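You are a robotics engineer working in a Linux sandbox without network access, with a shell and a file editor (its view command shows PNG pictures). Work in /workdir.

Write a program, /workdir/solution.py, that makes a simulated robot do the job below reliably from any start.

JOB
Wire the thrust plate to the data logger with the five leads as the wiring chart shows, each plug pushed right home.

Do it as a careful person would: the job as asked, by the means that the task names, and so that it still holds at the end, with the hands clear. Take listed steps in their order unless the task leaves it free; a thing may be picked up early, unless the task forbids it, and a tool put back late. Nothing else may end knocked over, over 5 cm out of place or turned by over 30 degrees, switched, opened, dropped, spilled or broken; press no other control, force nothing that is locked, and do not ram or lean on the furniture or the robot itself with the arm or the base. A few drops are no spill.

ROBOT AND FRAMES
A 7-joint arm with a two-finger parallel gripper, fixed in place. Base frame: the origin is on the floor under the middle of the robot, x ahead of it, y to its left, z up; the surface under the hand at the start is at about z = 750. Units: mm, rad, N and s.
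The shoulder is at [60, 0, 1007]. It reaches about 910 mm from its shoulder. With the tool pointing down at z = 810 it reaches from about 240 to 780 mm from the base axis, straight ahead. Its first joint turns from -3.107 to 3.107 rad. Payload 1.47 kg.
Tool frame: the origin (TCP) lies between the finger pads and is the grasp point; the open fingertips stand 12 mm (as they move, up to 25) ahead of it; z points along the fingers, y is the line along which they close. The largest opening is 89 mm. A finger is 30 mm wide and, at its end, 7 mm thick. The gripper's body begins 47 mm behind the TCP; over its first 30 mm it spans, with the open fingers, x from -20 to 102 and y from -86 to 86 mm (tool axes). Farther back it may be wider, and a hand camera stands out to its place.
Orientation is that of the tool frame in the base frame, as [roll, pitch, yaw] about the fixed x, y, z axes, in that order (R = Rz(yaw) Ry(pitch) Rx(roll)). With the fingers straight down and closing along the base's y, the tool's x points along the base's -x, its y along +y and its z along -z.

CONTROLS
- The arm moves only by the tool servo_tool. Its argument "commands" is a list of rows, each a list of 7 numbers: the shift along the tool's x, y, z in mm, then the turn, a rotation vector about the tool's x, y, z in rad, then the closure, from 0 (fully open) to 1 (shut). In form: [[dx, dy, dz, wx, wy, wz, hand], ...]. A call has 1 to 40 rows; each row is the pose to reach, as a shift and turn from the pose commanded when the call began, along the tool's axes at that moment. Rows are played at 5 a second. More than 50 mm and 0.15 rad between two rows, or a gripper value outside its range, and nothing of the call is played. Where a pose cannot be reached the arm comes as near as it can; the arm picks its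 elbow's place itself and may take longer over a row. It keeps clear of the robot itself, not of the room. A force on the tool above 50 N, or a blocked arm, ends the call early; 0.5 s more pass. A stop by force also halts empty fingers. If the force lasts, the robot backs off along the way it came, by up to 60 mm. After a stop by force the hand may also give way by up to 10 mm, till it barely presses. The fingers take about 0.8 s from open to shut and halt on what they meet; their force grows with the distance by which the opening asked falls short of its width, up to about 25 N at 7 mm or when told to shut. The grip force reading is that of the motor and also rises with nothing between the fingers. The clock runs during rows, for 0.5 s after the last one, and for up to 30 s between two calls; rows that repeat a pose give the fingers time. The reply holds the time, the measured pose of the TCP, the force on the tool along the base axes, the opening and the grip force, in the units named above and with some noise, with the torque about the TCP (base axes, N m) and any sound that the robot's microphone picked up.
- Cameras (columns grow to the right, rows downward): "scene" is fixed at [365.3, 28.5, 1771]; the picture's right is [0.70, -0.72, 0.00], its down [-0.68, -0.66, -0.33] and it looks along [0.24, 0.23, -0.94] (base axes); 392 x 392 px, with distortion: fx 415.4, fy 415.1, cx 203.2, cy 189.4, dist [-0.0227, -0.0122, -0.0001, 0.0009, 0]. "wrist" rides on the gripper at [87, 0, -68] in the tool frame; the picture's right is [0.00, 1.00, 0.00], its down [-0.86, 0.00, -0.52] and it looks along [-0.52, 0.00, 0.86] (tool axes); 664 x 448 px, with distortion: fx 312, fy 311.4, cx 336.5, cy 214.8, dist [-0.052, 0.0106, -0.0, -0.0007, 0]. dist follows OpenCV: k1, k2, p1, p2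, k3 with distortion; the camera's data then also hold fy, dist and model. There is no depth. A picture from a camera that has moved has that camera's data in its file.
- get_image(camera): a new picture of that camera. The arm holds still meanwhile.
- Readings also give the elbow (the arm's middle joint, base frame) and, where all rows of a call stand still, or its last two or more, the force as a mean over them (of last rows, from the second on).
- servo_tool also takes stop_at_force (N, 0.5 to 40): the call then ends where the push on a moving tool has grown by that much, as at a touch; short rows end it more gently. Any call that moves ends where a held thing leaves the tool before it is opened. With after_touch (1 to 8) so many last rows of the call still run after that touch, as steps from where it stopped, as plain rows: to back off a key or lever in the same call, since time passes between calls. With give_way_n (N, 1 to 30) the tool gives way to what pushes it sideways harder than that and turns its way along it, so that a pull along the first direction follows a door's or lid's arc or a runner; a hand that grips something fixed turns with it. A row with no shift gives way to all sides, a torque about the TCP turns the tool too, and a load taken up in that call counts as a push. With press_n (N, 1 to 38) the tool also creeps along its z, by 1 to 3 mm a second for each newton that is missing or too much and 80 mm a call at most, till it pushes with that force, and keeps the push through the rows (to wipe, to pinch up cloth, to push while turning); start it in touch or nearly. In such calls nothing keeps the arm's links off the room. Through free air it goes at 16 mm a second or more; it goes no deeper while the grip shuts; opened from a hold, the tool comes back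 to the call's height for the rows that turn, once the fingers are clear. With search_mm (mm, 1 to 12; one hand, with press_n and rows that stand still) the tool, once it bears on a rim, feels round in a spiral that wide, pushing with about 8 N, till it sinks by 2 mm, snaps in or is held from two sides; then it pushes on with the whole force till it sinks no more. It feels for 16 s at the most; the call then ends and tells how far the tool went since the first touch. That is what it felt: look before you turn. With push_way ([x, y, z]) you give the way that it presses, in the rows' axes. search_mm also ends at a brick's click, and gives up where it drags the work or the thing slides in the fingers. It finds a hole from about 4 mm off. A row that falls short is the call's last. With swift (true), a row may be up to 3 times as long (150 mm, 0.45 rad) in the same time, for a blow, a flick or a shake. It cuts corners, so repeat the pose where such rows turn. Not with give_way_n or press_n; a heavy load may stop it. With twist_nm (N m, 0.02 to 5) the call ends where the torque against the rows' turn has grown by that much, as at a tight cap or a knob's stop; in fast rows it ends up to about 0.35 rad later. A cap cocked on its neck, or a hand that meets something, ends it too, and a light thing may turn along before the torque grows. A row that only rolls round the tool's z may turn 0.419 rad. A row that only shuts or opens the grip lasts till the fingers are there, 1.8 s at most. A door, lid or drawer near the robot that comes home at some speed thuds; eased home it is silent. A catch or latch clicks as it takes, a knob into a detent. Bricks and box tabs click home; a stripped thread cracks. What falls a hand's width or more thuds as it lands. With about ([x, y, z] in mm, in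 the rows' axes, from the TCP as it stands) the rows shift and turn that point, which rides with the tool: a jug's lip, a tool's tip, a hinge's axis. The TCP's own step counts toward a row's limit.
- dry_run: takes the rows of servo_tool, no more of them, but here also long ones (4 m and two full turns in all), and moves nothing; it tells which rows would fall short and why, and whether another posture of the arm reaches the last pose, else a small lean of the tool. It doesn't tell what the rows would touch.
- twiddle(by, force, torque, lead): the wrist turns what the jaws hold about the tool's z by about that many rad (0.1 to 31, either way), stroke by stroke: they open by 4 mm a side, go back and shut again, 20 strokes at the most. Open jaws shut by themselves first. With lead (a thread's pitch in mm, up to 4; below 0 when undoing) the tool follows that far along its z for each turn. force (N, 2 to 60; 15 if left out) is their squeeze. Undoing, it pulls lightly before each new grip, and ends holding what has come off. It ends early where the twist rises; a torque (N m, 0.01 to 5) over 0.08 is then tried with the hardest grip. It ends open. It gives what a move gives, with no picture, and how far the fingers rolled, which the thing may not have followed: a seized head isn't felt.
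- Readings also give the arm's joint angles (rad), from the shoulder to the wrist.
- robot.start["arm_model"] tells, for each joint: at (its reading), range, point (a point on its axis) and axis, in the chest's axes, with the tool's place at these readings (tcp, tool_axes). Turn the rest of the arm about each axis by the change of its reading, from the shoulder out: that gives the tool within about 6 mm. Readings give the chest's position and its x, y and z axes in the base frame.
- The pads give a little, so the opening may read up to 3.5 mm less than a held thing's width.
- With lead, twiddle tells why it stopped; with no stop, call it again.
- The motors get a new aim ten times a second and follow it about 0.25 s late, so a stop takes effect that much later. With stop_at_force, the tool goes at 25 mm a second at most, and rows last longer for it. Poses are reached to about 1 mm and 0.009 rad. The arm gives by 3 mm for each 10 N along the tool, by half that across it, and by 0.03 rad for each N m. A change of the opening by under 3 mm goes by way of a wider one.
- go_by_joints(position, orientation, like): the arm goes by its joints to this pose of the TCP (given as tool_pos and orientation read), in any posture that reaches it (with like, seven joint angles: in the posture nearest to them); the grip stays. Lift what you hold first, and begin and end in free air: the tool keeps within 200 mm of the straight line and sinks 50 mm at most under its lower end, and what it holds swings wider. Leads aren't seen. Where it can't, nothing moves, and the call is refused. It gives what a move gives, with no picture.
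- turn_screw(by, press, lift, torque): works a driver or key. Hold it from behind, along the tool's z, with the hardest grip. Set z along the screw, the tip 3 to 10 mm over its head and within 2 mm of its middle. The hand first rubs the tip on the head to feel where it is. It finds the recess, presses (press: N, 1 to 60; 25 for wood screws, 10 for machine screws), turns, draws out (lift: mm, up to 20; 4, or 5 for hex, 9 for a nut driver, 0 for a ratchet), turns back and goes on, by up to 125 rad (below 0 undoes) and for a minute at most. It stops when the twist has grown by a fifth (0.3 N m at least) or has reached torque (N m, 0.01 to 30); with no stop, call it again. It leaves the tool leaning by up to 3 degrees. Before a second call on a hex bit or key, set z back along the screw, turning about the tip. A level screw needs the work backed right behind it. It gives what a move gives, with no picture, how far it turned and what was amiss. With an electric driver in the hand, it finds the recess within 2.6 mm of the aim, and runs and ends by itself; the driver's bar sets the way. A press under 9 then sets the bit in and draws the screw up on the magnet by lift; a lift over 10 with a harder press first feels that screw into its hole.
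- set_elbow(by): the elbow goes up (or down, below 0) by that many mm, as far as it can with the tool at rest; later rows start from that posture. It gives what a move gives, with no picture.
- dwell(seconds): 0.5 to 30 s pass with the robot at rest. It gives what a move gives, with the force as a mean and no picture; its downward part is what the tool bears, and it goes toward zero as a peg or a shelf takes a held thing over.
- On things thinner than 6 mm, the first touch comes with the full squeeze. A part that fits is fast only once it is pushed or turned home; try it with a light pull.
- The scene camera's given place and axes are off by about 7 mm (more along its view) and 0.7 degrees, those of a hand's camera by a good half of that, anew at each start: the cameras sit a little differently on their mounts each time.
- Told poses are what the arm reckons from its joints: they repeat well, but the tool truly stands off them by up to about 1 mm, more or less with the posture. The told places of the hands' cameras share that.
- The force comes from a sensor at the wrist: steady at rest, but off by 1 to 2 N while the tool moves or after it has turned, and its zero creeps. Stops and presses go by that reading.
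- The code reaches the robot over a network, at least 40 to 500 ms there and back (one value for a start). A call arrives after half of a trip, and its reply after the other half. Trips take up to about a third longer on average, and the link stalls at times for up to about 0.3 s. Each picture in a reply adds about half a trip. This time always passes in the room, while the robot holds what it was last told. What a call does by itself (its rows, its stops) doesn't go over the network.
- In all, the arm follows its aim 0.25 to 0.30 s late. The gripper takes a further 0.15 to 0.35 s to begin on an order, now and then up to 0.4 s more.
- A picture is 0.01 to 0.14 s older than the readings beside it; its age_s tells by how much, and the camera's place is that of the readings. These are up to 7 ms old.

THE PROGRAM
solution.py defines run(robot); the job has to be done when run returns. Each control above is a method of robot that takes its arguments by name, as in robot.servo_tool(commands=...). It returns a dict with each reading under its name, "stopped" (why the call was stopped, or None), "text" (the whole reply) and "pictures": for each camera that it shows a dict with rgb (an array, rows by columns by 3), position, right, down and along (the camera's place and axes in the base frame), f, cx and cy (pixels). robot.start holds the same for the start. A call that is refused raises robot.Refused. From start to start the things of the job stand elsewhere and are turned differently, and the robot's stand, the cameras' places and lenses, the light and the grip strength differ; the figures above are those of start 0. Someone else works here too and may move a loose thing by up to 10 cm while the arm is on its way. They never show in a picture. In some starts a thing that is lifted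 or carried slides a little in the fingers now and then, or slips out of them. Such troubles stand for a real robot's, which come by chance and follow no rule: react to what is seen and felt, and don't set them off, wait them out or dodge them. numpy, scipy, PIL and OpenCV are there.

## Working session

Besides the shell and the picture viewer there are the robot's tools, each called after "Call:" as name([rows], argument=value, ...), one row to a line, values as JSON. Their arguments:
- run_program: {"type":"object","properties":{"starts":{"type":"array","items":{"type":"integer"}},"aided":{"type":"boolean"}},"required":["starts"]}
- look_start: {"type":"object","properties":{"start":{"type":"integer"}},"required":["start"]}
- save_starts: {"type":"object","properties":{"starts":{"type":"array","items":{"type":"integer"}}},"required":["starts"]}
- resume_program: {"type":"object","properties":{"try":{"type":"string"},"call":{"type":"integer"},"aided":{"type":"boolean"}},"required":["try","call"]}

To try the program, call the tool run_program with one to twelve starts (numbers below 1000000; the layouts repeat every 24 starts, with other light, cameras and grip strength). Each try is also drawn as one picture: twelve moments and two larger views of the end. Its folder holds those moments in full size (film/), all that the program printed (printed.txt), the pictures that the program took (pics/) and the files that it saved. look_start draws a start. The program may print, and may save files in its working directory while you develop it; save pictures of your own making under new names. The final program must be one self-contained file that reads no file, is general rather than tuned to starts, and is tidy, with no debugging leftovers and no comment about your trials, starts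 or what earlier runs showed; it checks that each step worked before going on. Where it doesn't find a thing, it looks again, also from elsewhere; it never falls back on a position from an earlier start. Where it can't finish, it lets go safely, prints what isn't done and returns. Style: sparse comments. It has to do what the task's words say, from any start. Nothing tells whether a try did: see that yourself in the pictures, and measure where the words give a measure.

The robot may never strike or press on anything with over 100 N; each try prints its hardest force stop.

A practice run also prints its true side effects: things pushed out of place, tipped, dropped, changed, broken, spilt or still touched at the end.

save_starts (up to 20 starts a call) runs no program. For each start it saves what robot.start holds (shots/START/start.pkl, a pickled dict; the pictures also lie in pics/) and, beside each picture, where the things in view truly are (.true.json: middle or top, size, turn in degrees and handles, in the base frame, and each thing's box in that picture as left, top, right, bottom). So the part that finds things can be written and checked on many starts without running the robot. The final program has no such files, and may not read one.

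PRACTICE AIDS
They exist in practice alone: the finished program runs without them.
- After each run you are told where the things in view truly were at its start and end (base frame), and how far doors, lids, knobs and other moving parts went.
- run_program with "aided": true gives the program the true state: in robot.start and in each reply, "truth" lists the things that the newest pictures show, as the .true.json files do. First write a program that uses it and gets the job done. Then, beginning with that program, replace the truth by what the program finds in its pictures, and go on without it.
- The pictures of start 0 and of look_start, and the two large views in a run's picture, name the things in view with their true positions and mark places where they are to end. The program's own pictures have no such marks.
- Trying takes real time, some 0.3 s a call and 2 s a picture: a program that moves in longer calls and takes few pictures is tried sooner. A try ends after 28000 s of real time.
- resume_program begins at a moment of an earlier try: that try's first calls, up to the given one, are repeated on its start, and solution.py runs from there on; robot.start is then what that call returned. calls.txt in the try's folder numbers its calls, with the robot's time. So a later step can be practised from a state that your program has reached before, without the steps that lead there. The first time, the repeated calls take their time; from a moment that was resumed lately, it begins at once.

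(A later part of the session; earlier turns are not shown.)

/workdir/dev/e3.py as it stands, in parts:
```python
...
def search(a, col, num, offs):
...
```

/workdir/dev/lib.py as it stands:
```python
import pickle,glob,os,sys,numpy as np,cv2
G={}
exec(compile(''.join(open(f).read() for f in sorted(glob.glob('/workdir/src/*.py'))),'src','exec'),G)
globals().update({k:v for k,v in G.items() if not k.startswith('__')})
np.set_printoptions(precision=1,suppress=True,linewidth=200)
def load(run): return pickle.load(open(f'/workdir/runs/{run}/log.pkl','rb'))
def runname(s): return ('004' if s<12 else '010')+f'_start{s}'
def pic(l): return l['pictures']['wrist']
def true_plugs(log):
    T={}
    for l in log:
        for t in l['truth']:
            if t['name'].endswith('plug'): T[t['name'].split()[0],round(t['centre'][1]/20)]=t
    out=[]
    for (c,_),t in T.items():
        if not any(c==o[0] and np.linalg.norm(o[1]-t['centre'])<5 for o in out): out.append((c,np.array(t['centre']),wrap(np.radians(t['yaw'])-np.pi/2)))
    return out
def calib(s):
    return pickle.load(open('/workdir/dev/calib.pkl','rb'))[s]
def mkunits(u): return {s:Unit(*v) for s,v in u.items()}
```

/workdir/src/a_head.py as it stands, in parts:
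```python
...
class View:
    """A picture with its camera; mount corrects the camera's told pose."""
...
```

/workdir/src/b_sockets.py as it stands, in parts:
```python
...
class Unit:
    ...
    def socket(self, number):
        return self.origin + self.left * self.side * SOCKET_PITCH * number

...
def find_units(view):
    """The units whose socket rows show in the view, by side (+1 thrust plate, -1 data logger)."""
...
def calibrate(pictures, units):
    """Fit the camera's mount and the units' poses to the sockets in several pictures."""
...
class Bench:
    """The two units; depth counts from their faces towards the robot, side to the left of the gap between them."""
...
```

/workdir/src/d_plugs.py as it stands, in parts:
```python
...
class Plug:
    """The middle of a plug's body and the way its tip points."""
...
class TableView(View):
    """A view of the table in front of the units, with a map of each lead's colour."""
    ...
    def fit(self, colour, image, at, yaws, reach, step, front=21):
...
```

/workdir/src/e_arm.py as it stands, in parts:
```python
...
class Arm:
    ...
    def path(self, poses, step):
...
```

```bash
cd /workdir && grep -E "CHOOSE|PLUG|PUSH|PINCH|CPU" runs/011_start16/log.txt | sed -E 's/ of \[.*//' | cut -c1-170 | head -36; grep STOCK runs/011_start16/log.txt | sed -n '10p' ; grep STOCK runs/011_start23/log.txt | sed -n '10p';  grep STOCK runs/011_start9/log.txt | sed -n '10p'; grep STOCK runs/011_start10/log.txt | sed -n '10p'; grep -h CPU runs/011*/log.txt; sed -n 18,40p runs/011_start16/log.txt | cut -c1-230
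```

```text
  CHOOSE ('white', -1) [546.6  45.4 757.5] -90.0
  PLUG [545.7  48.7 757.5] -90.1 0.97 (array([-90.1,   2.3,  14.3]), 27, array([21.1, -0. , 23.9]), np.float64(3.7))
  PUSH ('white', -1) off [1.7 1.4 2.3] snap
  CHOOSE ('white', 1) [559.  369.5 757.5] 20.0
  PLUG [558.4 369.3 757.5] 19.9 0.95 (array([19.9, 17.2, -0. ]), 27, array([16.1, -0. , 31.3]), np.float64(2.8))
  PUSH ('white', 1) off [-0.1  0.7  1.2] snap
  CHOOSE ('blue', 1) [525.5 597.3 757.5] 82.0
  PLUG [525.6 596.1 757.5] 82.2 0.97 (array([82.2,  9.7, -5.7]), 27, array([19.3,  0. , 26.2]), np.float64(2.2))
  PUSH ('blue', 1) off [-0.2  1.1  1.1] snap
  CHOOSE ('green', 1) [471.1 589.8 757.5] 86.0
  PLUG [471.5 588.6 757.5] 85.8 0.98 (array([85.8,  9.7, -0. ]), 27, array([19.5,  0. , 24.9]), np.float64(1.5))
  PUSH ('green', 1) off [-0.2  0.8  1.1] snap
  CHOOSE ('red', 1) [569.1 655.7 757.5] 83.0
  PLUG [568.8 655.  757.5] 83.1 0.98 (array([ 83.1,  25.8, -10.3]), 27, array([12.9, -0. , 34.8]), np.float64(5.2))
  PUSH ('red', 1) off [1.  1.2 1.8] snap
  CHOOSE ('red', -1) [504.1  54.6 757.5] -98.0
  PLUG [503.8  55.6 757.5] -98.7 0.98 (array([-98.7,   2.3,   0. ]), 27, array([21.2, -0. , 20.4]), np.float64(1.5))
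  PUSH ('red', -1) off [1.3 0.4 0.9] snap
  CHOOSE ('green', -1) [446.9  66.7 757.5] -56.0
  PLUG [447.   69.  757.5] -52.1 0.98 (array([-52.1,   2.3,   0. ]), 27, array([21.1,  0. , 21.8]), np.float64(1.5))
  PUSH ('green', -1) off [1.6 0.3 0.5] snap
  CHOOSE ('blue', -1) [445.6 -41.6 757.5] -110.0
  PLUG [445.6 -38.8 757.5] -111.3 0.97 (array([-111.3,    2.3,    0. ]), 27, array([21.2,  0. , 20.4]), np.float64(1.4))
  PUSH ('blue', -1) off [2.2 0.1 1. ] snap
  CHOOSE ('yellow', -1) [378.7  12.6 757.5] -89.0
  PLUG [378.   14.4 757.5] -87.4 0.95 (array([-87.4,   2.3,   0. ]), 27, array([21.2, -0. , 20.4]), np.float64(1.4))
  PUSH ('yellow', -1) off [1.7 0.2 1.2] snap
  CHOOSE ('yellow', 1) [357.8 498.  757.5] 85.0
  PLUG [357.8 497.8 757.5] 82.7 0.95 (array([82.7,  9.7, -0. ]), 27, array([19.5,  0. , 24.9]), np.float64(1.5))
  PUSH ('yellow', 1) off [0.7 0.6 0.9] snap
  PUSH ('yellow', 1) off [-2.8  0.4  0.4] None
  PUSH ('yellow', 1) off [-4.2 -0.3  0.7] None
  PUSH ('yellow', 1) off [-4.1  1.   0.7] None
  PUSH ('yellow', 1) off [-2.  -0.2  0.9] None
  PUSH ('yellow', 1) off [-4.6  1.8 -0.3] None
  PUSH ('yellow', 1) off [-4.2 -0.2 -1.3] None
  STOCK {('blue', -1): 4.3, ('blue', 1): 3.3, ('green', -1): 2.1, ('red', -1): 1.7, ('green', 1): 2.3, ('red', 1): 3.4, ('yellow', -1): 4.3, ('yellow', 1): 5.1, ('white', -1): 2.2, ('white', 1): 2.8} []
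  STOCK {('blue', 1): 3.1, ('yellow', 1): 5.6, ('yellow', -1): 3.9, ('white', 1): 2.1, ('green', 1): 2.2} [('red', 0.94), ('red', 0.91), ('blue', 0.87), ('green', 0.94), ('white', 0.94)]
  STOCK {('white', -1): 2.4, ('green', -1): 2.0, ('green', 1): 1.2, ('white', 1): 1.6, ('red', -1): 3.2, ('red', 1): 2.6, ('yellow', -1): 4.5, ('yellow', 1): 4.5} [('blue', 0.92), ('blue', 0.89)]
  STOCK {('green', -1): 2.1, ('white', 1): 0.8, ('green', 1): 1.4, ('white', -1): 1.6, ('yellow', 1): 4.5, ('yellow', -1): 3.3, ('blue', -1): 4.4, ('blue', 1): 2.8, ('red', -1): 2.3, ('red', 1): 2.4} []
CPU 59.407248007
CPU 67.155398877
CPU 143.500677095
CPU 86.493656923
16 take>move t 47.5 [540.   56.4 781.7] [-90.1   2.4  14.2] F [-0.3 -0.3 -0.1] w 26.8 q [-0.3  0.3  0.4  2.4 -0.6  0.3  2.2]  
17 take>grip t 49.0 [540.2  56.4 782.2] [-90.1   2.4  14.3] F [ 0.6 -0.4  1.1] w 18.4 q [-0.3  0.3  0.4  2.4 -0.6  0.3  2.2]  
18 lift>move t 50.7 [521.1  56.3 830.4] [-90.1   2.4  14.2] F [ 0.1 -0.2 -0.3] w 18.4 q [-0.4  0.1  0.5  2.5 -0.3  0.4  2. ]  
19 connect>lift PIC 7
20 tow>move t 53.0 [430.9 105.  831.3] [-113.3    2.2   -0.1] F [-0.1 -0.2 -0.1] w 18.4 q [-0.3 -0.   0.6  2.5 -0.   0.7  2.3]  
21 tow>move t 59.2 [379.1 -15.3 831.2] [-113.3    2.1   -0.1] F [-0.1  0.3 -0.3] w 18.4 q [-0.4 -0.3  0.4  2.7  0.1  0.7  1.9]  
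22 insert>move t 63.7 [517.3 233.5 831.8] [-0.1  2.5 -0.1] F [ 0.2 -0.2  0. ] w 18.0 q [-0.1  0.4  0.6  2.1 -0.3  0.8  0.7]  
23 connect>insert PIC 8
24 insert>move t 65.2 [538.7 234.  806.3] [-0.1  2.4 -0.1] F [-0.2  0.1 -0.3] w 18.0 q [-0.1  0.5  0.6  2.  -0.4  0.7  0.7]  
25 push_home>push t 69.6 [561.5 234.9 809.8] [-0.1 -0.4 -1.2] F [-0.5  0.5 -0.1] w 17.6 q [-0.   0.6  0.6  1.8 -0.4  0.9  0.7] stopped in row 2: it sank and bears again, or is held from two sides; the commanded pose is now the mea
  PUSH ('white', -1) off [1.7 1.4 2.3] snap
26 insert>grip t 71.0 [561.5 234.9 809.8] [-0.1 -0.4 -1.2] F [-0.2  0.2  0.3] w 26.4 q [-0.   0.6  0.6  1.8 -0.4  0.9  0.7]  
27 retreat>move t 72.7 [562.2 235.7 874.6] [-0.1 -0.3 -1.2] F [0.1 0.  0.1] w 26.4 q [-0.1  0.5  0.6  1.8 -0.3  1.   0.7]  
28 overlook>move t 75.0 [ 408.5  304.6 1096.3] [-0.1 19.8  0. ] F [ 0.1  0.2 -0.2] w 26.4 q [-0.  -0.4  0.7  2.   0.   1.1  0.7]  
29 take_stock>overlook PIC 9
  STOCK {('white', -1): 1.1} [('red', 0.95), ('red', 0.89), ('yellow', 0.91), ('yellow', 0.87), ('blue', 0.9), ('blue', 0.9), ('green', 0.97), ('green', 0.92), ('white', 0.97)]
  CHOOSE ('white', 1) [559.  369.5 757.5] 20.0 of [(('white', 1), np.float64(0.4)), (('blue', 1), np.float64(4.0)), (('red', -1), np.float64(7.1)), (('blue', -1), np.float64(9.4))]
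30 look_at>move t 84.1 [485.7 344.9 890.1] [20.5 11.7 -0.2] F [-0.2  0.2 -0.1] w 26.4 q [ 0.   0.3  0.7  2.  -0.4  0.7  0.6]  
31 connect>look_at PIC 10
  PLUG [558.4 369.3 757.5] 19.9 0.95 (array([19.9, 17.2, -0. ]), 27, array([16.1, -0. , 31.3]), np.float64(2.8))
32 take>move t 86.4 [548.8 365.4 869.8] [20.  17.   0.3] F [0.1 0.4 0.4] w 26.4 q [ 0.1  0.5  0.6  1.9 -0.6  0.6  0.7]  
33 take>move t 90.8 [550.1 365.6 783.6] [19.5 17.4  0. ] F [0.  0.1 0. ] w 26.4 q [ 0.2  0.6  0.5  1.9 -0.8  0.5  0.9]  
34 take>grip t 92.5 [550.1 365.6 783.6] [19.5 17.4  0. ] F [0.1 0.  0. ] w 17.2 q [ 0.2  0.6  0.5  1.9 -0.8  0.5  0.9]  
```

```bash
cd /workdir && python3 - <<'E'
import pickle,cv2,numpy as np
ims=[]
for s in (23,9):
    log=pickle.load(open(f'runs/011_start{s}/log.pkl','rb'))
    l=[l for l in log if 'overlook' in l['tag']][-1]
    ims.append(cv2.resize(l['pictures']['wrist']['rgb'][:230,60:620,::-1],None,fx=2.2,fy=2.2,interpolation=cv2.INTER_CUBIC))
cv2.imwrite('view/cl.png',np.vstack(ims))
E
```

```text
(no output)
```

View /workdir/view/cl.png

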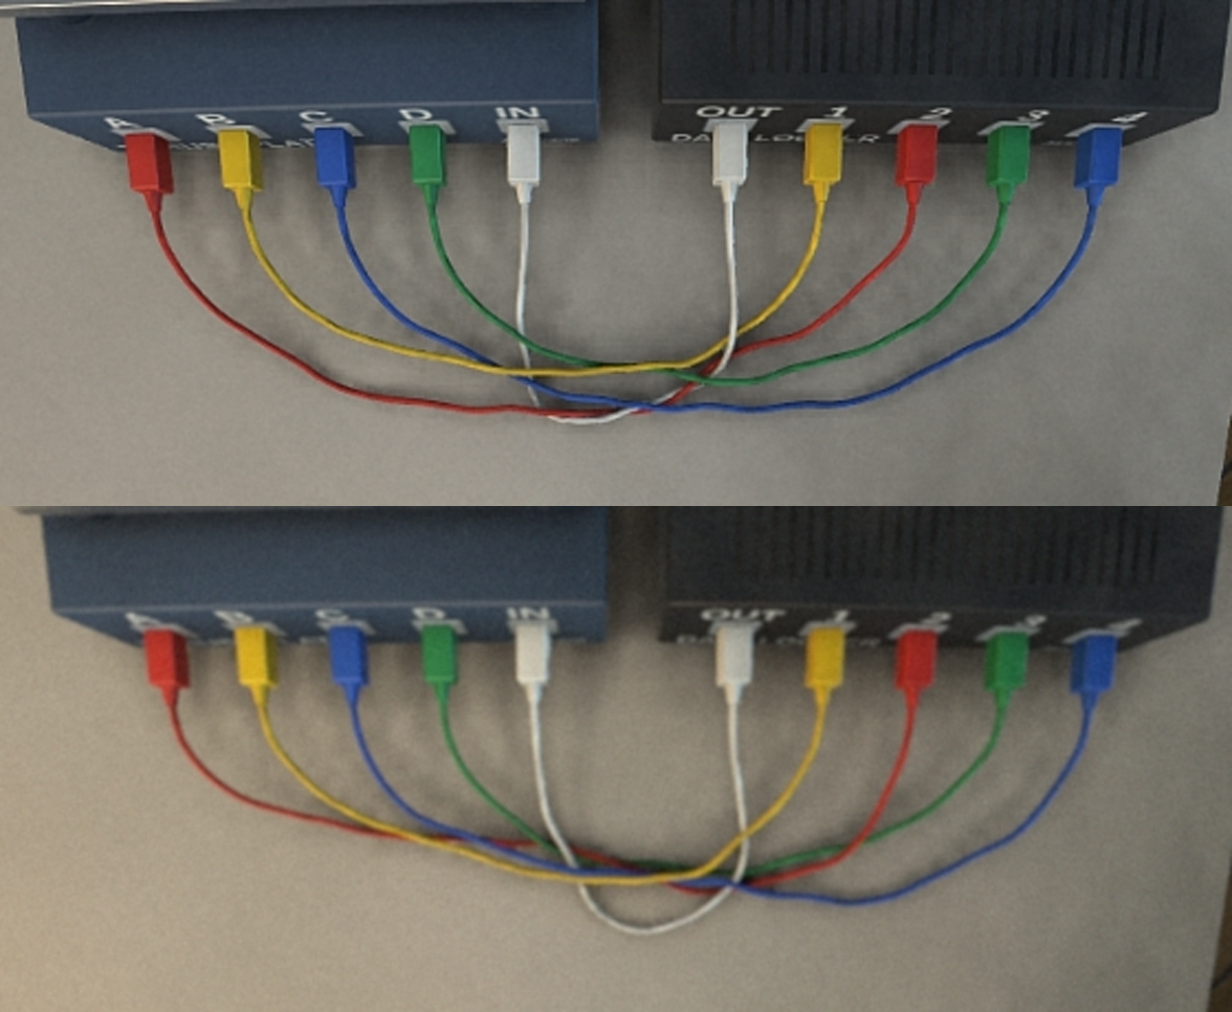

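```bash
cd /workdir && cat >> dev/lib.py <<'E'
def setup(run):
    """log, mount, bench, homes of a job run"""
    log=load(run); f=f'/workdir/runs/{run}/cal.pkl'
    if not os.path.exists(f):
        P=[pic(l) for l in log if 'survey' in l['tag']]; P=[P[0]]+P[-3:]
        m,U,ok=calibrate(P,find_units(View(P[0]))); pickle.dump((m,{k:(u.origin,u.yaw,u.side) for k,u in U.items()}),open(f,'wb'))
    m,U=pickle.load(open(f,'rb')); U=mkunits(U); W={'red': {1: 4, -1: 2}, 'yellow': {1: 3, -1: 1}, 'blue': {1: 2, -1: 4}, 'green': {1: 1, -1: 3}, 'white': {1: 0, -1: 0}}
    return log,m,Bench(U),{(c,s):Plug(c,U[s].socket(W[c][s])-U[s].inward*14.5,U[s].yaw) for c in W for s in U}
E
cat > dev/t10.py <<'E'
from lib import *
np.set_printoptions(precision=1)
R={}
for run in sys.argv[1:]:
    log,m,B,H=setup(run)
    for l in [l for l in log if 'overlook' in l['tag']][1::3][:6]:
        v=TableView(pic(l),m,B)
        for k,h in H.items():
            if not any(t['name']==k[0]+' plug' and np.linalg.norm(t['centre']-h.at)<4 for t in l['truth']): continue
            row=[]
            for front in (6,17,19):
                p=v.fit(h.colour,v.maps[h.colour],h.at-5*h.along,h.yaw+np.linspace(-.12,.12,5),10.5,.75,front)
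                row+=[-(p.at-h.at)@h.along,p.score*10]
            R.setdefault(k,[]).append(row+[(p.at-h.at)@h.across])
for k,r in sorted(R.items()): print(k,len(r),*np.percentile(r,[0,50,100],axis=0).T)
E
cd dev && python3 t10.py 011_start10 011_start16 011_start23 011_start9
```

```text
('blue', -1) 7 [2.4 3.8 4.7] [7.9 8.  8.4] [-1.5 -1.2 -0.3] [7.5 7.6 8.1] [-1.3 -0.9 -0. ] [7.5 7.7 8.1] [-3.6 -3.2 -2.8]
('blue', 1) 13 [1.5 2.6 3.3] [9.  9.1 9.3] [-1.7 -0.5 -0.1] [8.6 8.7 8.8] [-1.4 -0.2  0.2] [8.6 8.7 8.8] [-0.2  0.9  1.8]
('green', -1) 11 [0.7 1.5 2.2] [8.8 8.8 9.1] [-1.1 -0.3 -0.1] [8.7 8.7 9.1] [-0.8 -0.1  0.1] [8.7 8.7 9.1] [-2.7 -2.3 -1.1]
('green', 1) 19 [0.2 1.1 2.5] [9.6 9.7 9.7] [-1.3 -0.5  0.3] [9.5 9.6 9.7] [-1.  -0.2  0.5] [9.5 9.6 9.7] [-0.7  0.7  1.7]
('red', -1) 14 [1.4 2.  2.9] [8.9 9.  9.2] [-0.8 -0.1  0.6] [8.7 8.8 9.1] [-0.5  0.1  0.9] [8.7 8.8 9.1] [-1.8 -0.2  0.4]
('red', 1) 12 [1.4 2.  4.2] [8.4 8.4 8.6] [-1.3  0.   0.7] [8.1 8.3 8.6] [-1.1  0.3  0.9] [8.2 8.3 8.6] [-0.   1.5  3.1]
('white', -1) 17 [0.5 1.3 2. ] [9.7 9.8 9.9] [0.  0.8 2. ] [9.5 9.7 9.8] [0.2 0.9 2.2] [9.5 9.6 9.8] [-1.3 -0.9  0. ]
('white', 1) 23 [-0.4  0.9  2.7] [9.6 9.8 9.8] [-0.2  0.3  1.3] [9.5 9.7 9.8] [0.1 0.5 1.5] [9.5 9.7 9.8] [-0.7  0.3  1. ]
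('yellow', -1) 13 [2.7 3.8 4.2] [8.9 9.  9.2] [-1.  -0.1  0.3] [8.5 8.6 8.9] [-0.8  0.1  0.6] [8.5 8.6 8.9] [-1.7 -0.5  0.3]
('yellow', 1) 13 [3.  5.1 5.8] [8.2 8.5 8.6] [-1.3 -0.1  0.7] [7.8 8.1 8.3] [-1.   0.1  1. ] [7.8 8.1 8.3] [-0.2  1.5  2.7]
```

```bash
cd /workdir && cat > dev/sum.py <<'E'
import sys,re,glob,pickle,numpy as np
from scipy.spatial.transform import Rotation
np.set_printoptions(precision=1,suppress=True,linewidth=200)
# compact story of each run: one token per attempt
for d in sorted(sum([glob.glob(f'/workdir/runs/{a}*') for a in sys.argv[1:]],[])):
    out=[];t=0
    for line in open(d+'/log.txt'):
        m=re.search(r' t ([\d.]+) ',line)
        if m: t=float(m[1])
        n=line.split()[0] if line[0].isdigit() else None
        if n: call=n
        if 'CHOOSE' in line:
            m=re.search(r"\('(\w+)', (-?1)\)",line); out.append('%s%s@%s'%(m[1][0],'+' if m[2]=='1' else '-',call))
        elif 'PLUG' in line and line.rstrip().endswith('None'): out[-1]+=' nograsp'
        elif 'PUSH' in line:
            o=np.array(re.search(r'off \[(.*?)\]',line)[1].split(),float)
            out[-1]+=('' if 'snap' in line and np.abs(o).max()<3.6 else ' push%s%s'%(o,'snap' if 'snap' in line else 'NO'))
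        elif 'PINCH' in line: out[-1]+=' PINCH'+('0' if 'None' in line else '')
        elif 'NOTE' in line: out[-1]+=' '+line.split('NOTE')[1].strip()
        elif n:
            w=line.split()[1]
            for key,tag in (('tow>',' TOW'),('put_down>',' PUTDOWN'),('push_again>',' AGAIN'),('overlook>jump',' jump'),('roll_over>',' ROLL')):
                if w.startswith(key) and out and not out[-1].endswith(tag): out[-1]+=tag
            if 'stopped in row' in line and 'push' not in w: out.append('[%s %s STOP %s]'%(n,w,re.search(r'stopped in row \d+: (.{0,28})',line)[1]))
            if w.endswith('take>grip') :
                ww=float(re.search(r' w ([\d.]+)',line)[1])
                if not 16<ww<19 and ww<22: out[-1]+=' w%.1f'%ww
            if 'heard' in line and "'snap'" not in line: out[-1]+=' '+re.search(r"'heard': '(.*?)'",line)[1]
            if 'REFUSED' in line: out.append('[REFUSED %s]'%n)
        if 'Traceback' in line: out.append('CRASH')
    print(d.split('/')[-1],'%ds'%t,' | '.join(out))
E
cat > dev/hand.py <<'E'
import sys,glob,pickle,numpy as np
from scipy.spatial.transform import Rotation
np.set_printoptions(precision=1,suppress=True,linewidth=200)
for d in sorted(sum([glob.glob(f'/workdir/runs/{a}*') for a in sys.argv[1:]],[])):
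    log=pickle.load(open(d+'/log.pkl','rb')); prev=None; out=[]
    for i,l in enumerate(log):
        tag=l['tag'].split()[1]
        if tag not in ('lift','insert'): continue
        p=np.array(l['pose']['tool_pos']); R=Rotation.from_euler('xyz',l['pose']['orientation']).as_matrix()
        T=[t for t in l['truth'] if t['name'].endswith('plug')]
        if not T: continue
        t=min(T,key=lambda t:np.linalg.norm(t['centre']-p-R[:,2]*22)); q=(t['centre']-p)@R
        if tag=='insert' and prev is not None and (np.linalg.norm(q-prev[0])>2.2 or abs(t['tilt']-90)>3): out.append('%d %s %s->%s tilt %d->%d w%.1f'%(i,t['name'][0],prev[0],q,prev[1],t['tilt'],l['pose']['gripper_width']))
        prev=(q,t['tilt'])
    print(d.split('/')[-1],' | '.join(out))
E
python3 dev/sum.py 011 | cut -c1-900; python3 dev/hand.py 011
```

```text
011_start10 671s w+@12 | w-@27 | g+@42 | r-@57 push[ 3.9 -1.5  3.5]snap | r+@72 | g-@88 | b-@103 | b+@118 | y+@133 | y-@148 push[-3.9 -1.2 -0.5]NO AGAIN push[-3.2  0.4  0.7]NO AGAIN push[-2.1  0.   1.4]NO AGAIN push[-3.7 -1.  -1.4]NO AGAIN push[-3.7  0.5 -0.2]NO AGAIN push[-1.  -0.2  2.3]NO AGAIN push[-1.4  0.2  1.1]NO AGAIN push[-3.1  0.1  0.5]NO AGAIN
011_start16 613s w-@12 TOW | w+@29 | b+@44 | g+@59 | r+@74 | r-@89 | g-@104 | b-@119 | y-@134 | y+@149 push[-2.8  0.4  0.4]NO AGAIN push[-4.2 -0.3  0.7]NO AGAIN push[-4.1  1.   0.7]NO AGAIN push[-2.  -0.2  0.9]NO AGAIN push[-4.6  1.8 -0.3]NO AGAIN push[-4.2 -0.2 -1.3]NO AGAIN push[-4.6 -0.4 -0. ]NO AGAIN push[-3.9  0.4  0.4]NO AGAIN
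011_start23 1403s w+@12 TOW | g+@29 | b+@44 | r-@59 w5.6 | y-@68 | y+@83 jump push[-4.5  0.7 -0.3]NO AGAIN push[-4.6  0.8  1.5]NO AGAIN push[-5.5  3.4 -0.1]NO AGAIN push[-5.8 -0.2 -0. ]NO AGAIN push[-5.5 -0.6  0.3]NO AGAIN push[-4.7  0.   0.2]NO AGAIN push[-5.2  1.1  0.3]NO AGAIN push[-4.8 -0.5 -0.4]NO AGAIN | r-@163 TOW push[ 5.8 -9.2  1.2]NO | w-@180 push[-4.   0.5  0.4]NO AGAIN push[-2.2  0.3  1.5]NO AGAIN push[-3.8  0.1 -0.1]NO AGAIN push[-3.6  0.3 -0.9]NO AGAIN push[-2.4 -0.5  2. ]NO AGAIN push[-3.6 -0.1 -0. ]NO AGAIN push[-3.6  0.4  0.4]NO AGAIN push[-3.6  0.4 -0.2]NO AGAIN | r+@259 TOW push[-8.5 -1.7  3.1]NO PUTDOWN | [276 put_down>move STOP the force on the tool change] PUTDOWN | r+@280 TOW | r-@297 push[-0.  -0.1  4.7]NO AGAIN | g-@320 | b-@335 push[-2.8  0.9  1.1]NO AGAIN push[-3.7  0.3 -1. ]NO AGAIN push[-2.   0.3  2.3]NO AGAIN push[-3.9 -0.1 -0.1]NO AGAIN push[-3.5 -0.3  0.2]
011_start9 1174s w+@12 | r-@27 push[ 3.8 -2.   4.3]snap | r+@42 push[-6.7 -0.7  3.6]NO PUTDOWN | [57 put_down>move STOP the force on the tool change] PUTDOWN | w-@61 | g-@76 PUTDOWN | g+@87 | r+@102 | g-@117 | y-@132 | y+@147 push[-3.8  0.4 -0.4]NO AGAIN push[-2.2  0.1  3. ]NO AGAIN push[-3.6  0.4 -1. ]NO AGAIN push[-2.9 -0.2  1.9]NO AGAIN push[-2.8 -0.3  1.9]NO AGAIN push[-2.1 -0.7  1.3]NO AGAIN push[-2.1 -0.1  1.6]NO AGAIN push[-2.3 -0.2  1.4]NO AGAIN push[-2.9  0.2  2.5]NO AGAIN push[-3.9 -0.   1.1]NO AGAIN push[-2.8 -0.6  2. ]NO AGAIN push[-2.6 -0.4  1.1]NO AGAIN push[-3.3 -0.1  0.7]NO AGAIN push[-3.4  0.1  0.9]NO AGAIN push[-2.5 -0.6  2.1]NO AGAIN push[-3.4 -0.   0.7]NO AGAIN | b-@290 | b+@305 push[-2.4 -0.6  1.4]NO AGAIN push[-3.9  0.9  0.2]NO AGAIN push[-3.4  0.4  0.6]NO AGAIN push[-2.8 -0.4 -0.5]NO AGAIN push[-1.5  0.1  2.2]NO AGAIN push[-2.   0.6  1.5]NO AGAIN push[-3.8  0.1 -1.
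011_start10 32 b [ 7.1  0.3 20.6]->[ 7.3  0.3 20.1] tilt 90->94 w17.3
011_start16 36 b [ 8.  -0.2 21.1]->[ 7.8 -0.2 21.1] tilt 93->96 w17.2 | 40 y [ 8.   0.4 19.4]->[ 7.3 -0.1 20.1] tilt 90->94 w17.2
011_start23 
011_start9 
```

```bash
cd /workdir && cat > dev/show.sh <<'E'
#!/bin/sh
# show.sh run from to
awk -v a=$2 -v b=$3 '/^[0-9]/{n=$1} n>=a && n<=b' /workdir/runs/$1/log.txt | sed -E 's/ q \[[^]]*\]//; s/np.float64//g; s/array//g; s/  +/ /g; s/; the commanded pose is now the measured one//; s/ of \[.*//' | grep -v "overlook>move\|look_at>move" | cut -c1-${4:-260}
E
chmod +x dev/show.sh; dev/show.sh 011_start23 59 66; echo; dev/show.sh 011_start23 163 180; echo; dev/show.sh 011_start9 42 58; echo; dev/show.sh 011_start9 76 85
```

```text
59 take_stock>overlook PIC 17
 STOCK {('blue', 1): 2.3, ('white', 1): 2.0, ('green', 1): 1.5} [('red', 0.94), ('red', 0.91), ('yellow', 0.89), ('yellow', 0.88), ('blue', 0.87), ('green', 0.94), ('white', 0.95)]
 CHOOSE ('red', -1) [513.4 0.6 757.5] -60.0
61 connect>look_at PIC 18
 PLUG [512.5 1.5 757.5] -59.0 0.98 (([-59. , 2.3, 21.2]), 27, ([21. , 0. , 25.5]), (7.0))
62 take>move t 160.1 [501. 3.6 869.4] [-58.9 2.3 21.4] F [ 0.4 0.2 -0.1] w 27.2 
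63 take>move t 164.6 [501. 2.4 783.4] [-58.9 2.5 21. ] F [0. 0. 0.1] w 27.2 
64 take>grip t 166.3 [501.7 1.9 786.9] [-58.8 2.6 21.3] F [-4. -1.6 11.7] w 5.6 
65 take>grip t 168.8 [501.5 2.1 787.3] [-58.8 2.5 21.3] F [-0.1 -0.1 -0.2] w 26.8 
66 rise>move t 170.5 [500.9 3.3 870.9] [-59. 2.1 21.1] F [ 0. 0. -0.1] w 26.8 

163 take_stock>overlook PIC 35
 STOCK {('blue', 1): 2.5, ('yellow', 1): 5.1, ('yellow', -1): 3.9, ('white', 1): 1.8, ('green', 1): 1.8} [('red', 0.94), ('red', 0.9), ('blue', 0.87), ('green', 0.94), ('white', 0.95)]
 CHOOSE ('red', -1) [522.3 4.1 757.5] -55.0
165 connect>look_at PIC 36
 PLUG [521.2 4.6 757.5] -53.8 0.98 (([-53.8, 2.3, 21.2]), 27, ([21. , 0. , 25.5]), (7.2))
166 take>move t 540.9 [509.3 5.5 870.4] [-53.7 2.3 21.4] F [0.1 0.2 0. ] w 27.2 
167 take>move t 545.4 [510.1 4.7 783. ] [-53.7 2.3 21.4] F [0.3 0. 0.5] w 27.2 
168 take>grip t 547.1 [510.4 4.6 784.6] [-53.7 2.5 21.4] F [0.4 0. 3.8] w 17.6 
169 lift>move t 548.7 [509.5 5.5 830.5] [-53.6 2.5 21.1] F [-0.1 -0.1 -0.3] w 17.6 
170 connect>lift PIC 37
171 tow>move t 552.0 [416.4 51.6 833.9] [-106.9 2.4 -0. ] F [ 0. -0.4 -0.1] w 17.6 
172 tow>move t 558.4 [378.2 -72.4 834.1] [-106.9 2.3 -0. ] F [-0.1 0.2 -0.3] w 17.6 
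173 insert>move t 562.7 [518.7 77.5 834.7] [-0.5 2.6 0.3] F [-0.1 0. -0.1] w 17.6 
174 connect>insert PIC 38
175 insert>move t 564.4 [539.3 78.5 810. ] [-0. 2.4 -0.1] F [ 0. -0.1 0. ] w 17.6 
176 push_home>push t 582.8 [566.8 69.4 811.3] [-0.1 -1.6 -0.4] F [-1.1 0.1 0.5] w 16.8 stopped in row 2: it sank and bears again, or is held from two sides {'the tool went since the first touch': [18.2, -9.5, 2.8], 'stopped in row 2': 'it sank and bears again,
 PUSH ('red', -1) off [ 5.8 -9.2 1.2] None
177 insert>grip t 584.3 [566.8 69.4 811.2] [-0.1 -1.6 -0.3] F [-0.4 -0.1 0. ] w 27.2 
178 retreat>move t 586.0 [568. 69.4 875.1] [-0.1 -1.6 -0.3] F [0. 0. 0.] w 27.6 
180 take_stock>overlook PIC 39
 STOCK {('blue', 1): 2.7, ('yellow', 1): 4.5, ('yellow', -1): 4.4, ('white', 1): 1.9, ('green', 1): 1.9} [('red', 0.92), ('red', 0.83), ('blue', 0.86), ('green', 0.93), ('white', 0.96)]
 CHOOSE ('white', -1) [518.4 8.8 757.5] -58.0

42 take_stock>overlook PIC 13
 STOCK {('white', 1): 1.6, ('red', -1): 3.5} [('red', 0.88), ('yellow', 0.91), ('yellow', 0.87), ('blue', 0.93), ('blue', 0.9), ('green', 0.97), ('green', 0.93), ('white', 0.95)]
 CHOOSE ('red', 1) [553.2 522.7 757.5] 96.0
44 connect>look_at PIC 14
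 PLUG [554. 522.1 757.5] 97.6 0.98 (([ 97.6, 2.3, -17.8]), 23, ([21. , 0. , 24.1]), (5.5))
45 take>move t 117.0 [547.2 513.1 869.6] [ 97.8 2.4 -17.7] F [-1. -0.2 -0.8] w 23.2 
46 take>move t 121.4 [547.7 514.2 782.4] [ 97.2 2.5 -17.6] F [0. 0.1 0.1] w 23.2 
47 take>grip t 122.9 [547.7 514.1 782.5] [ 97.2 2.5 -17.7] F [0.2 0. 0.6] w 18.4 
48 lift>move t 124.5 [521.5 514.3 830.1] [ 97.4 2.4 -17.6] F [ 0.2 -0.1 -0.2] w 18.4 
49 connect>lift PIC 15
50 insert>move t 128.6 [516.8 503.2 832.1] [ 0.2 2.5 -0.1] F [0.5 0.1 0.4] w 18.4 
51 connect>insert PIC 16
52 insert>move t 130.1 [538.7 504. 808.2] [-0.2 2.4 -0.1] F [0.5 0.1 0.2] w 18.4 
53 push_home>push t 147.9 [553.1 503.2 811.6] [-0. -3.2 0.3] F [-10.5 -1.4 10.7] w 17.6 {'the tool went since the first touch': [4.9, -1.9, 5.1]}
 PUSH ('red', 1) off [-6.7 -0.7 3.6] None
54 insert>move t 149.3 [542.7 499.7 796.8] [-0.4 2.2 -0.2] F [0.7 0.1 1. ] w 17.2 
55 insert>move t 150.7 [516.8 503.9 832. ] [ 0.2 2.3 -0.1] F [0.6 0.2 0.5] w 17.2 
56 put_down>move t 154.7 [517.1 514.7 832.4] [97.3 2.4 0.1] F [-0.2 0.6 0.8] w 17.2 
57 put_down>move t 157.5 [518.5 515.2 785.6] [97.7 2.5 -0. ] F [0.3 0.4 0.9] w 17.2 stopped in row 11: the force on the tool changed by as much as was asked; the commanded pose now lies on the row's line, as far along as the tool got {'stopped in row 11': "the
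58 put_down>grip t 158.9 [518.4 515.2 785.4] [97.7 2.5 -0. ] F [ 0.1 -0.1 -0.2] w 27.2 

76 take_stock>overlook PIC 21
 STOCK {('white', -1): 1.0, ('white', 1): 0.1, ('red', -1): 2.9} [('red', 0.93), ('yellow', 0.89), ('yellow', 0.87), ('blue', 0.93), ('blue', 0.89), ('green', 0.96), ('green', 0.95)]
 CHOOSE ('green', -1) [520.5 -3.6 757.5] -79.0
78 connect>look_at PIC 22
 PLUG [519.6 -2.2 757.5] -79.3 0.98 (([-79.3, 9.7, 0. ]), 27, ([19.5, -0. , 24.9]), (1.5))
79 take>move t 206.1 [516.9 6.5 869.6] [-79.2 9.5 -0.3] F [-0.3 0.4 0.7] w 27.2 
80 take>move t 210.7 [518.9 6.4 779.4] [-79.3 10.1 0.1] F [ 0. -0.2 0. ] w 27.2 
81 take>grip t 212.1 [518.9 6.2 779.3] [-79.4 10.1 0.1] F [0. 0. 0.2] w 17.2 
82 lift>move t 213.5 [519. 6.3 829.7] [-79.4 10.1 0.1] F [-0.2 -0.1 0.1] w 0.0 
83 connect>lift PIC 23
84 put_down>grip t 215.3 [518.9 6.5 829.6] [-79.4 10.1 0.1] F [0. 0.2 0. ] w 26.8 
85 rise>move t 216.5 [518.3 5.9 875.2] [-79.4 10.1 0.1] F [-0.1 0. -0.2] w 26.8 
```

```bash
cd /workdir && wc -l src/*.py dev/*.py && cat src/a_head.py src/b_sockets.py src/c_chart.py
```

```text
  117 src/a_head.py
  124 src/b_sockets.py
    4 src/c_chart.py
  127 src/d_plugs.py
  107 src/e_arm.py
  105 src/f_plan.py
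  320 src/g_job.py
   30 dev/base.py
   37 dev/cam.py
   32 dev/e1.py
   14 dev/e2.py
   75 dev/e3.py
   26 dev/e4.py
   57 dev/exp_base.py
   15 dev/hand.py
    1 dev/ids.py
   15 dev/lg.py
   28 dev/lib.py
   17 dev/m.py
   10 dev/mont.py
   13 dev/stats.py
   13 dev/stats2.py
   31 dev/sum.py
   30 dev/t1.py
   15 dev/t10.py
   19 dev/t2.py
   14 dev/t3.py
   24 dev/t4.py
   27 dev/t5.py
    9 dev/t6.py
   17 dev/t7.py
   18 dev/t8.py
   15 dev/t9.py
   43 dev/wrap.py
 1549 total
"""Wire the thrust plate to the data logger as the wiring chart shows."""
from collections import Counter
from functools import cached_property, lru_cache
from itertools import product

import cv2
import numpy as np
from scipy import ndimage
from scipy.optimize import least_squares, linear_sum_assignment
from scipy.spatial.transform import Rotation

UP = np.array([0., 0., 1.])
TABLE = 750.
SOCKET_LEVEL, SOCKET_PITCH = TABLE + 34., 52.
SOCKET_NAMES = {1: ('IN', 'D', 'C', 'B', 'A'), -1: ('OUT', '1', '2', '3', '4')}
PLUG_LENGTH, PLUG_WIDTH, PLUG_HEIGHT = 29., 17., 15.
TIP_LENGTH = 13.
PLUG_LEVEL = TABLE + PLUG_HEIGHT / 2
TINTS = {'red': (1.26, .37, .37), 'yellow': (1.38, 1.2, .36), 'green': (.34, .93, .6), 'blue': (.32, .6, 1.27)}
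FINGERS_DOWN = np.diag([1., -1., -1.])
WIDEST, FINGERTIP = 88.9, 24.7
CAMERA = np.array([87., 0., -68.])
PATIENCE = 8


def heading(yaw):
    return np.array([np.cos(yaw), np.sin(yaw), 0.])


def wrap(angle):
    return (angle + np.pi) % (2 * np.pi) - np.pi


def grid(half_u, half_v, step):
    return np.meshgrid(np.arange(-half_u, half_u + step / 2, step), np.arange(-half_v, half_v + step / 2, step))


def patch(centre, along, across, half_u, half_v, step):
    u, v = grid(half_u, half_v, step)
    return centre + u[..., None] * along + v[..., None] * across


def soft_inside(distance, blur):
    return np.clip(.5 - distance / blur, 0, 1).astype(np.float32)


def box_distance(points, half_sizes):
    excess = np.abs(points) - half_sizes
    return np.linalg.norm(np.maximum(excess, 0), axis=-1) + np.minimum(excess.max(-1), 0)


def peaks(image, size, floor):
    """Column and row of the local maxima above floor, the highest first."""
    rows, cols = np.nonzero((image == ndimage.maximum_filter(image, size)) & (image > floor))
    return np.c_[cols, rows][np.argsort(-image[rows, cols])]


def vertex(line, k):
    if not 0 < k < len(line) - 1:
        return k
    return k + .5 * (line[k - 1] - line[k + 1]) / min(line[k - 1] - 2 * line[k] + line[k + 1], -1e-9)


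class View:
    """A picture with its camera; mount corrects the camera's told pose."""

    def __init__(self, picture, mount=np.zeros(6)):
        self.rgb = np.asarray(picture['rgb'])
        u, _, vt = np.linalg.svd(np.array([picture[k] for k in ('right', 'down', 'along')], float).T)
        axes = u @ vt
        self.at = np.array(picture['position'], float) + axes @ mount[:3]
        self.axes = axes @ Rotation.from_rotvec(mount[3:]).as_matrix()
        self.K = np.array([[picture['f'], 0, picture['cx']],
                           [0, picture.get('fy', picture['f']), picture['cy']], [0, 0, 1.]])
        self.dist = np.array(picture.get('dist', np.zeros(5)), float)

    @cached_property
    def grey(self):
        return self.rgb.astype(np.float32).mean(2)

    def project(self, points):
        q = (np.asarray(points, float) - self.at) @ self.axes
        depth = np.maximum(q[..., 2], 1e-3)
        x, y = np.clip(q[..., 0] / depth, -1.6, 1.6), np.clip(q[..., 1] / depth, -1.6, 1.6)
        k1, k2, p1, p2, k3 = self.dist
        r2 = x * x + y * y
        k = 1 + r2 * (k1 + r2 * (k2 + r2 * k3))
        return np.stack([self.K[0, 0] * (x * k + 2 * p1 * x * y + p2 * (r2 + 2 * x * x)) + self.K[0, 2],
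                         self.K[1, 1] * (y * k + p1 * (r2 + 2 * y * y) + 2 * p2 * x * y) + self.K[1, 2]], -1)

    def shows(self, points):
        pixels = self.project(points)
        return ((pixels >= 0) & (pixels <= np.array(self.rgb.shape[1::-1]) - 1)).all(-1)

    def rays(self, pixels):
        pixels = np.asarray(pixels, float)
        flat = cv2.undistortPoints(pixels.reshape(-1, 1, 2), self.K, self.dist).reshape(pixels.shape)
        return np.concatenate([flat, np.ones_like(flat[..., :1])], -1) @ self.axes.T

    def at_height(self, pixels, z):
        rays = self.rays(pixels)
        return self.at + rays * ((z - self.at[2]) / np.minimum(rays[..., 2], -1e-3))[..., None]

    def sample(self, image, points):
        """The image's values at a 2-D array of points."""
        return cv2.remap(image, self.project(points).astype(np.float32), None, cv2.INTER_LINEAR)

    def match(self, image, pattern, centre, along, across, reach, step):
        """How well a flat pattern shows within reach of centre, and where."""
        half_v, half_u = (np.array(pattern.shape) - 1) * step / 2
        if not self.shows(patch(centre, along * half_u, across * half_v, 1, 1, 2)).all():
            return -1., centre
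        values = self.sample(image, patch(centre, along, across, half_u + reach, half_v + reach, step))
        score = cv2.matchTemplate(values, pattern, cv2.TM_CCOEFF_NORMED)
        row, col = np.unravel_index(score.argmax(), score.shape)
        return float(score[row, col]), (centre + along * (vertex(score[row], col) * step - reach)
                                        + across * (vertex(score[:, col], row) * step - reach))


# Sockets

def bezel_pattern(round_hole, step):
    u, v = grid(17, 14, step)
    outer = np.maximum(np.abs(u) - 13, np.abs(v) - 12)
    hole = np.hypot(u, v) - 3.1 if round_hole else np.maximum(np.abs(u) - 6.6, np.abs(v) - 4.8)
    return soft_inside(np.maximum(outer, -hole), 2.5)


def match_socket(view, centre, yaw, round_hole, reach, step):
    return view.match(view.grey, bezel_pattern(round_hole, step), centre, heading(yaw + np.pi / 2), UP, reach, step)


class Unit:
    """A box with five sockets in a row; number 0 is the round one, side tells where the others lie."""

    def __init__(self, origin, yaw, side):
        self.origin, self.yaw, self.side = np.array(origin, float), yaw, side
        self.inward, self.left = heading(yaw), heading(yaw + np.pi / 2)

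    def socket(self, number):
        return self.origin + self.left * self.side * SOCKET_PITCH * number

    def distance(self, points):
        """How far points are from the box, and on the thrust plate from its raised top."""
        middle = self.socket(2)
        local = (np.asarray(points) - [*middle[:2], TABLE]) @ np.array([self.inward, self.left, UP]).T
        blocks = [(0, 143, 69)] + [(36, 150, 96)] * (self.side > 0)
        return np.min([box_distance(local - [front + 100, 0, 0], (100, half, top)) for front, half, top in blocks], 0)


def find_units(view):
    """The units whose socket rows show in the view, by side (+1 thrust plate, -1 data logger)."""
    soft = cv2.GaussianBlur(view.grey, (0, 0), 1.)
    dark = cv2.GaussianBlur(cv2.morphologyEx(soft, cv2.MORPH_BLACKHAT, np.ones((9, 25), np.uint8)), (0, 0), 1.2)
    spots = []
    for pixel in peaks(dark, 7, 18):
        centre = view.at_height(pixel, SOCKET_LEVEL)
        if np.linalg.norm(centre - view.at) < 700:
            score, place = max((match_socket(view, centre, 0., shape, 3, 1.) for shape in (0, 1)), key=lambda m: m[0])
            place = view.at_height(view.project(place), SOCKET_LEVEL)
            if score > .55 and all(np.linalg.norm(place - s) > 10 for s in spots):
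                spots.append(place)
    best = {}
    for a in spots:
        for b in spots:
            gap = b - a
            steps = round(gap[1] / SOCKET_PITCH)
            if not 1 <= steps <= 4 or abs(np.linalg.norm(gap) / steps - SOCKET_PITCH) > 3:
                continue
            yaw = np.arctan2(gap[1], gap[0]) - np.pi / 2
            scores = {(k, shape): match_socket(view, a + gap * k / steps, yaw, shape, 3, 1.)[0]
                      for k in range(steps - 4, 5) for shape in (0, 1)}
            for first in range(steps - 4, 1):
                for side, end in ((1, first), (-1, first + 4)):
                    row = [scores[k, int(k == end)] for k in range(first, first + 5)]
                    other = [scores[k, int(k != end)] for k in range(first, first + 5)]
                    if (np.greater(row, other).all() and min(row) > .55
                            and np.mean(row) > best.get(side, (.7,))[0]):
                        best[side] = np.mean(row), Unit(a + gap * end / steps, yaw, side)
    return {side: unit for side, (_, unit) in best.items()}


def sight_sockets(view, units, reach):
    seen = []
    for side, unit in units.items():
        for number in range(5):
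            centre = unit.socket(number)
            ray = centre - view.at
            if ray @ unit.inward > .33 * np.linalg.norm(ray):
                score, place = match_socket(view, centre, unit.yaw, number == 0, reach, .5)
                if score > .78:
                    seen.append((side, number, view.project(place)))
    return seen


def calibrate(pictures, units):
    """Fit the camera's mount and the units' poses to the sockets in several pictures."""
    sides = sorted(units)

    def unpack(x):
        return x[:6], {s: Unit([*x[7 + 3 * k:9 + 3 * k], x[6]], x[9 + 3 * k], s) for k, s in enumerate(sides)}

    def misses(x, sightings):
        mount, units = unpack(x)
        out = [mount[:3] / 12, mount[3:] / .02, [(x[6] - SOCKET_LEVEL) * .7]]
        for picture, seen in zip(pictures, sightings):
            if seen:
                pixels = View(picture, mount).project([units[s].socket(n) for s, n, _ in seen])
                out.append((pixels - [p for _, _, p in seen]).ravel())
        return np.concatenate(out)

    x = np.r_[np.zeros(6), SOCKET_LEVEL, np.ravel([[*units[s].origin[:2], units[s].yaw] for s in sides])]
    for reach in (16, 8, 3):
        sightings = [sight_sockets(View(p, x[:6]), units, reach) for p in pictures]
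        fit = least_squares(misses, x, loss='soft_l1', x_scale='jac', args=(sightings,))
        x = fit.x
        mount, units = unpack(x)
    sound = sum(len(seen) >= 3 for seen in sightings) >= 4 and np.sqrt(np.mean(fit.fun[7:] ** 2)) < .6
    return mount, units, sound


class Bench:
    """The two units; depth counts from their faces towards the robot, side to the left of the gap between them."""

    def __init__(self, units):
        self.units = units
        self.middle = (units[1].origin + units[-1].origin) / 2
        self.yaw = (units[1].yaw + units[-1].yaw) / 2
        self.inward, self.left = heading(self.yaw), heading(self.yaw + np.pi / 2)

    def depth(self, points):
        return (self.middle - points) @ self.inward

    def side(self, points):
        return (points - self.middle) @ self.left

    def point(self, depth, side, z):
        return np.r_[(self.middle - depth * self.inward + side * self.left)[:2], z]

    def distance(self, points):
        return np.minimum(*(unit.distance(points) for unit in self.units.values()))


def read_chart(view):
    return {'red': {1: 4, -1: 2}, 'yellow': {1: 3, -1: 1}, 'blue': {1: 2, -1: 4}, 'green': {1: 1, -1: 3}, 'white': {1: 0, -1: 0}}
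```

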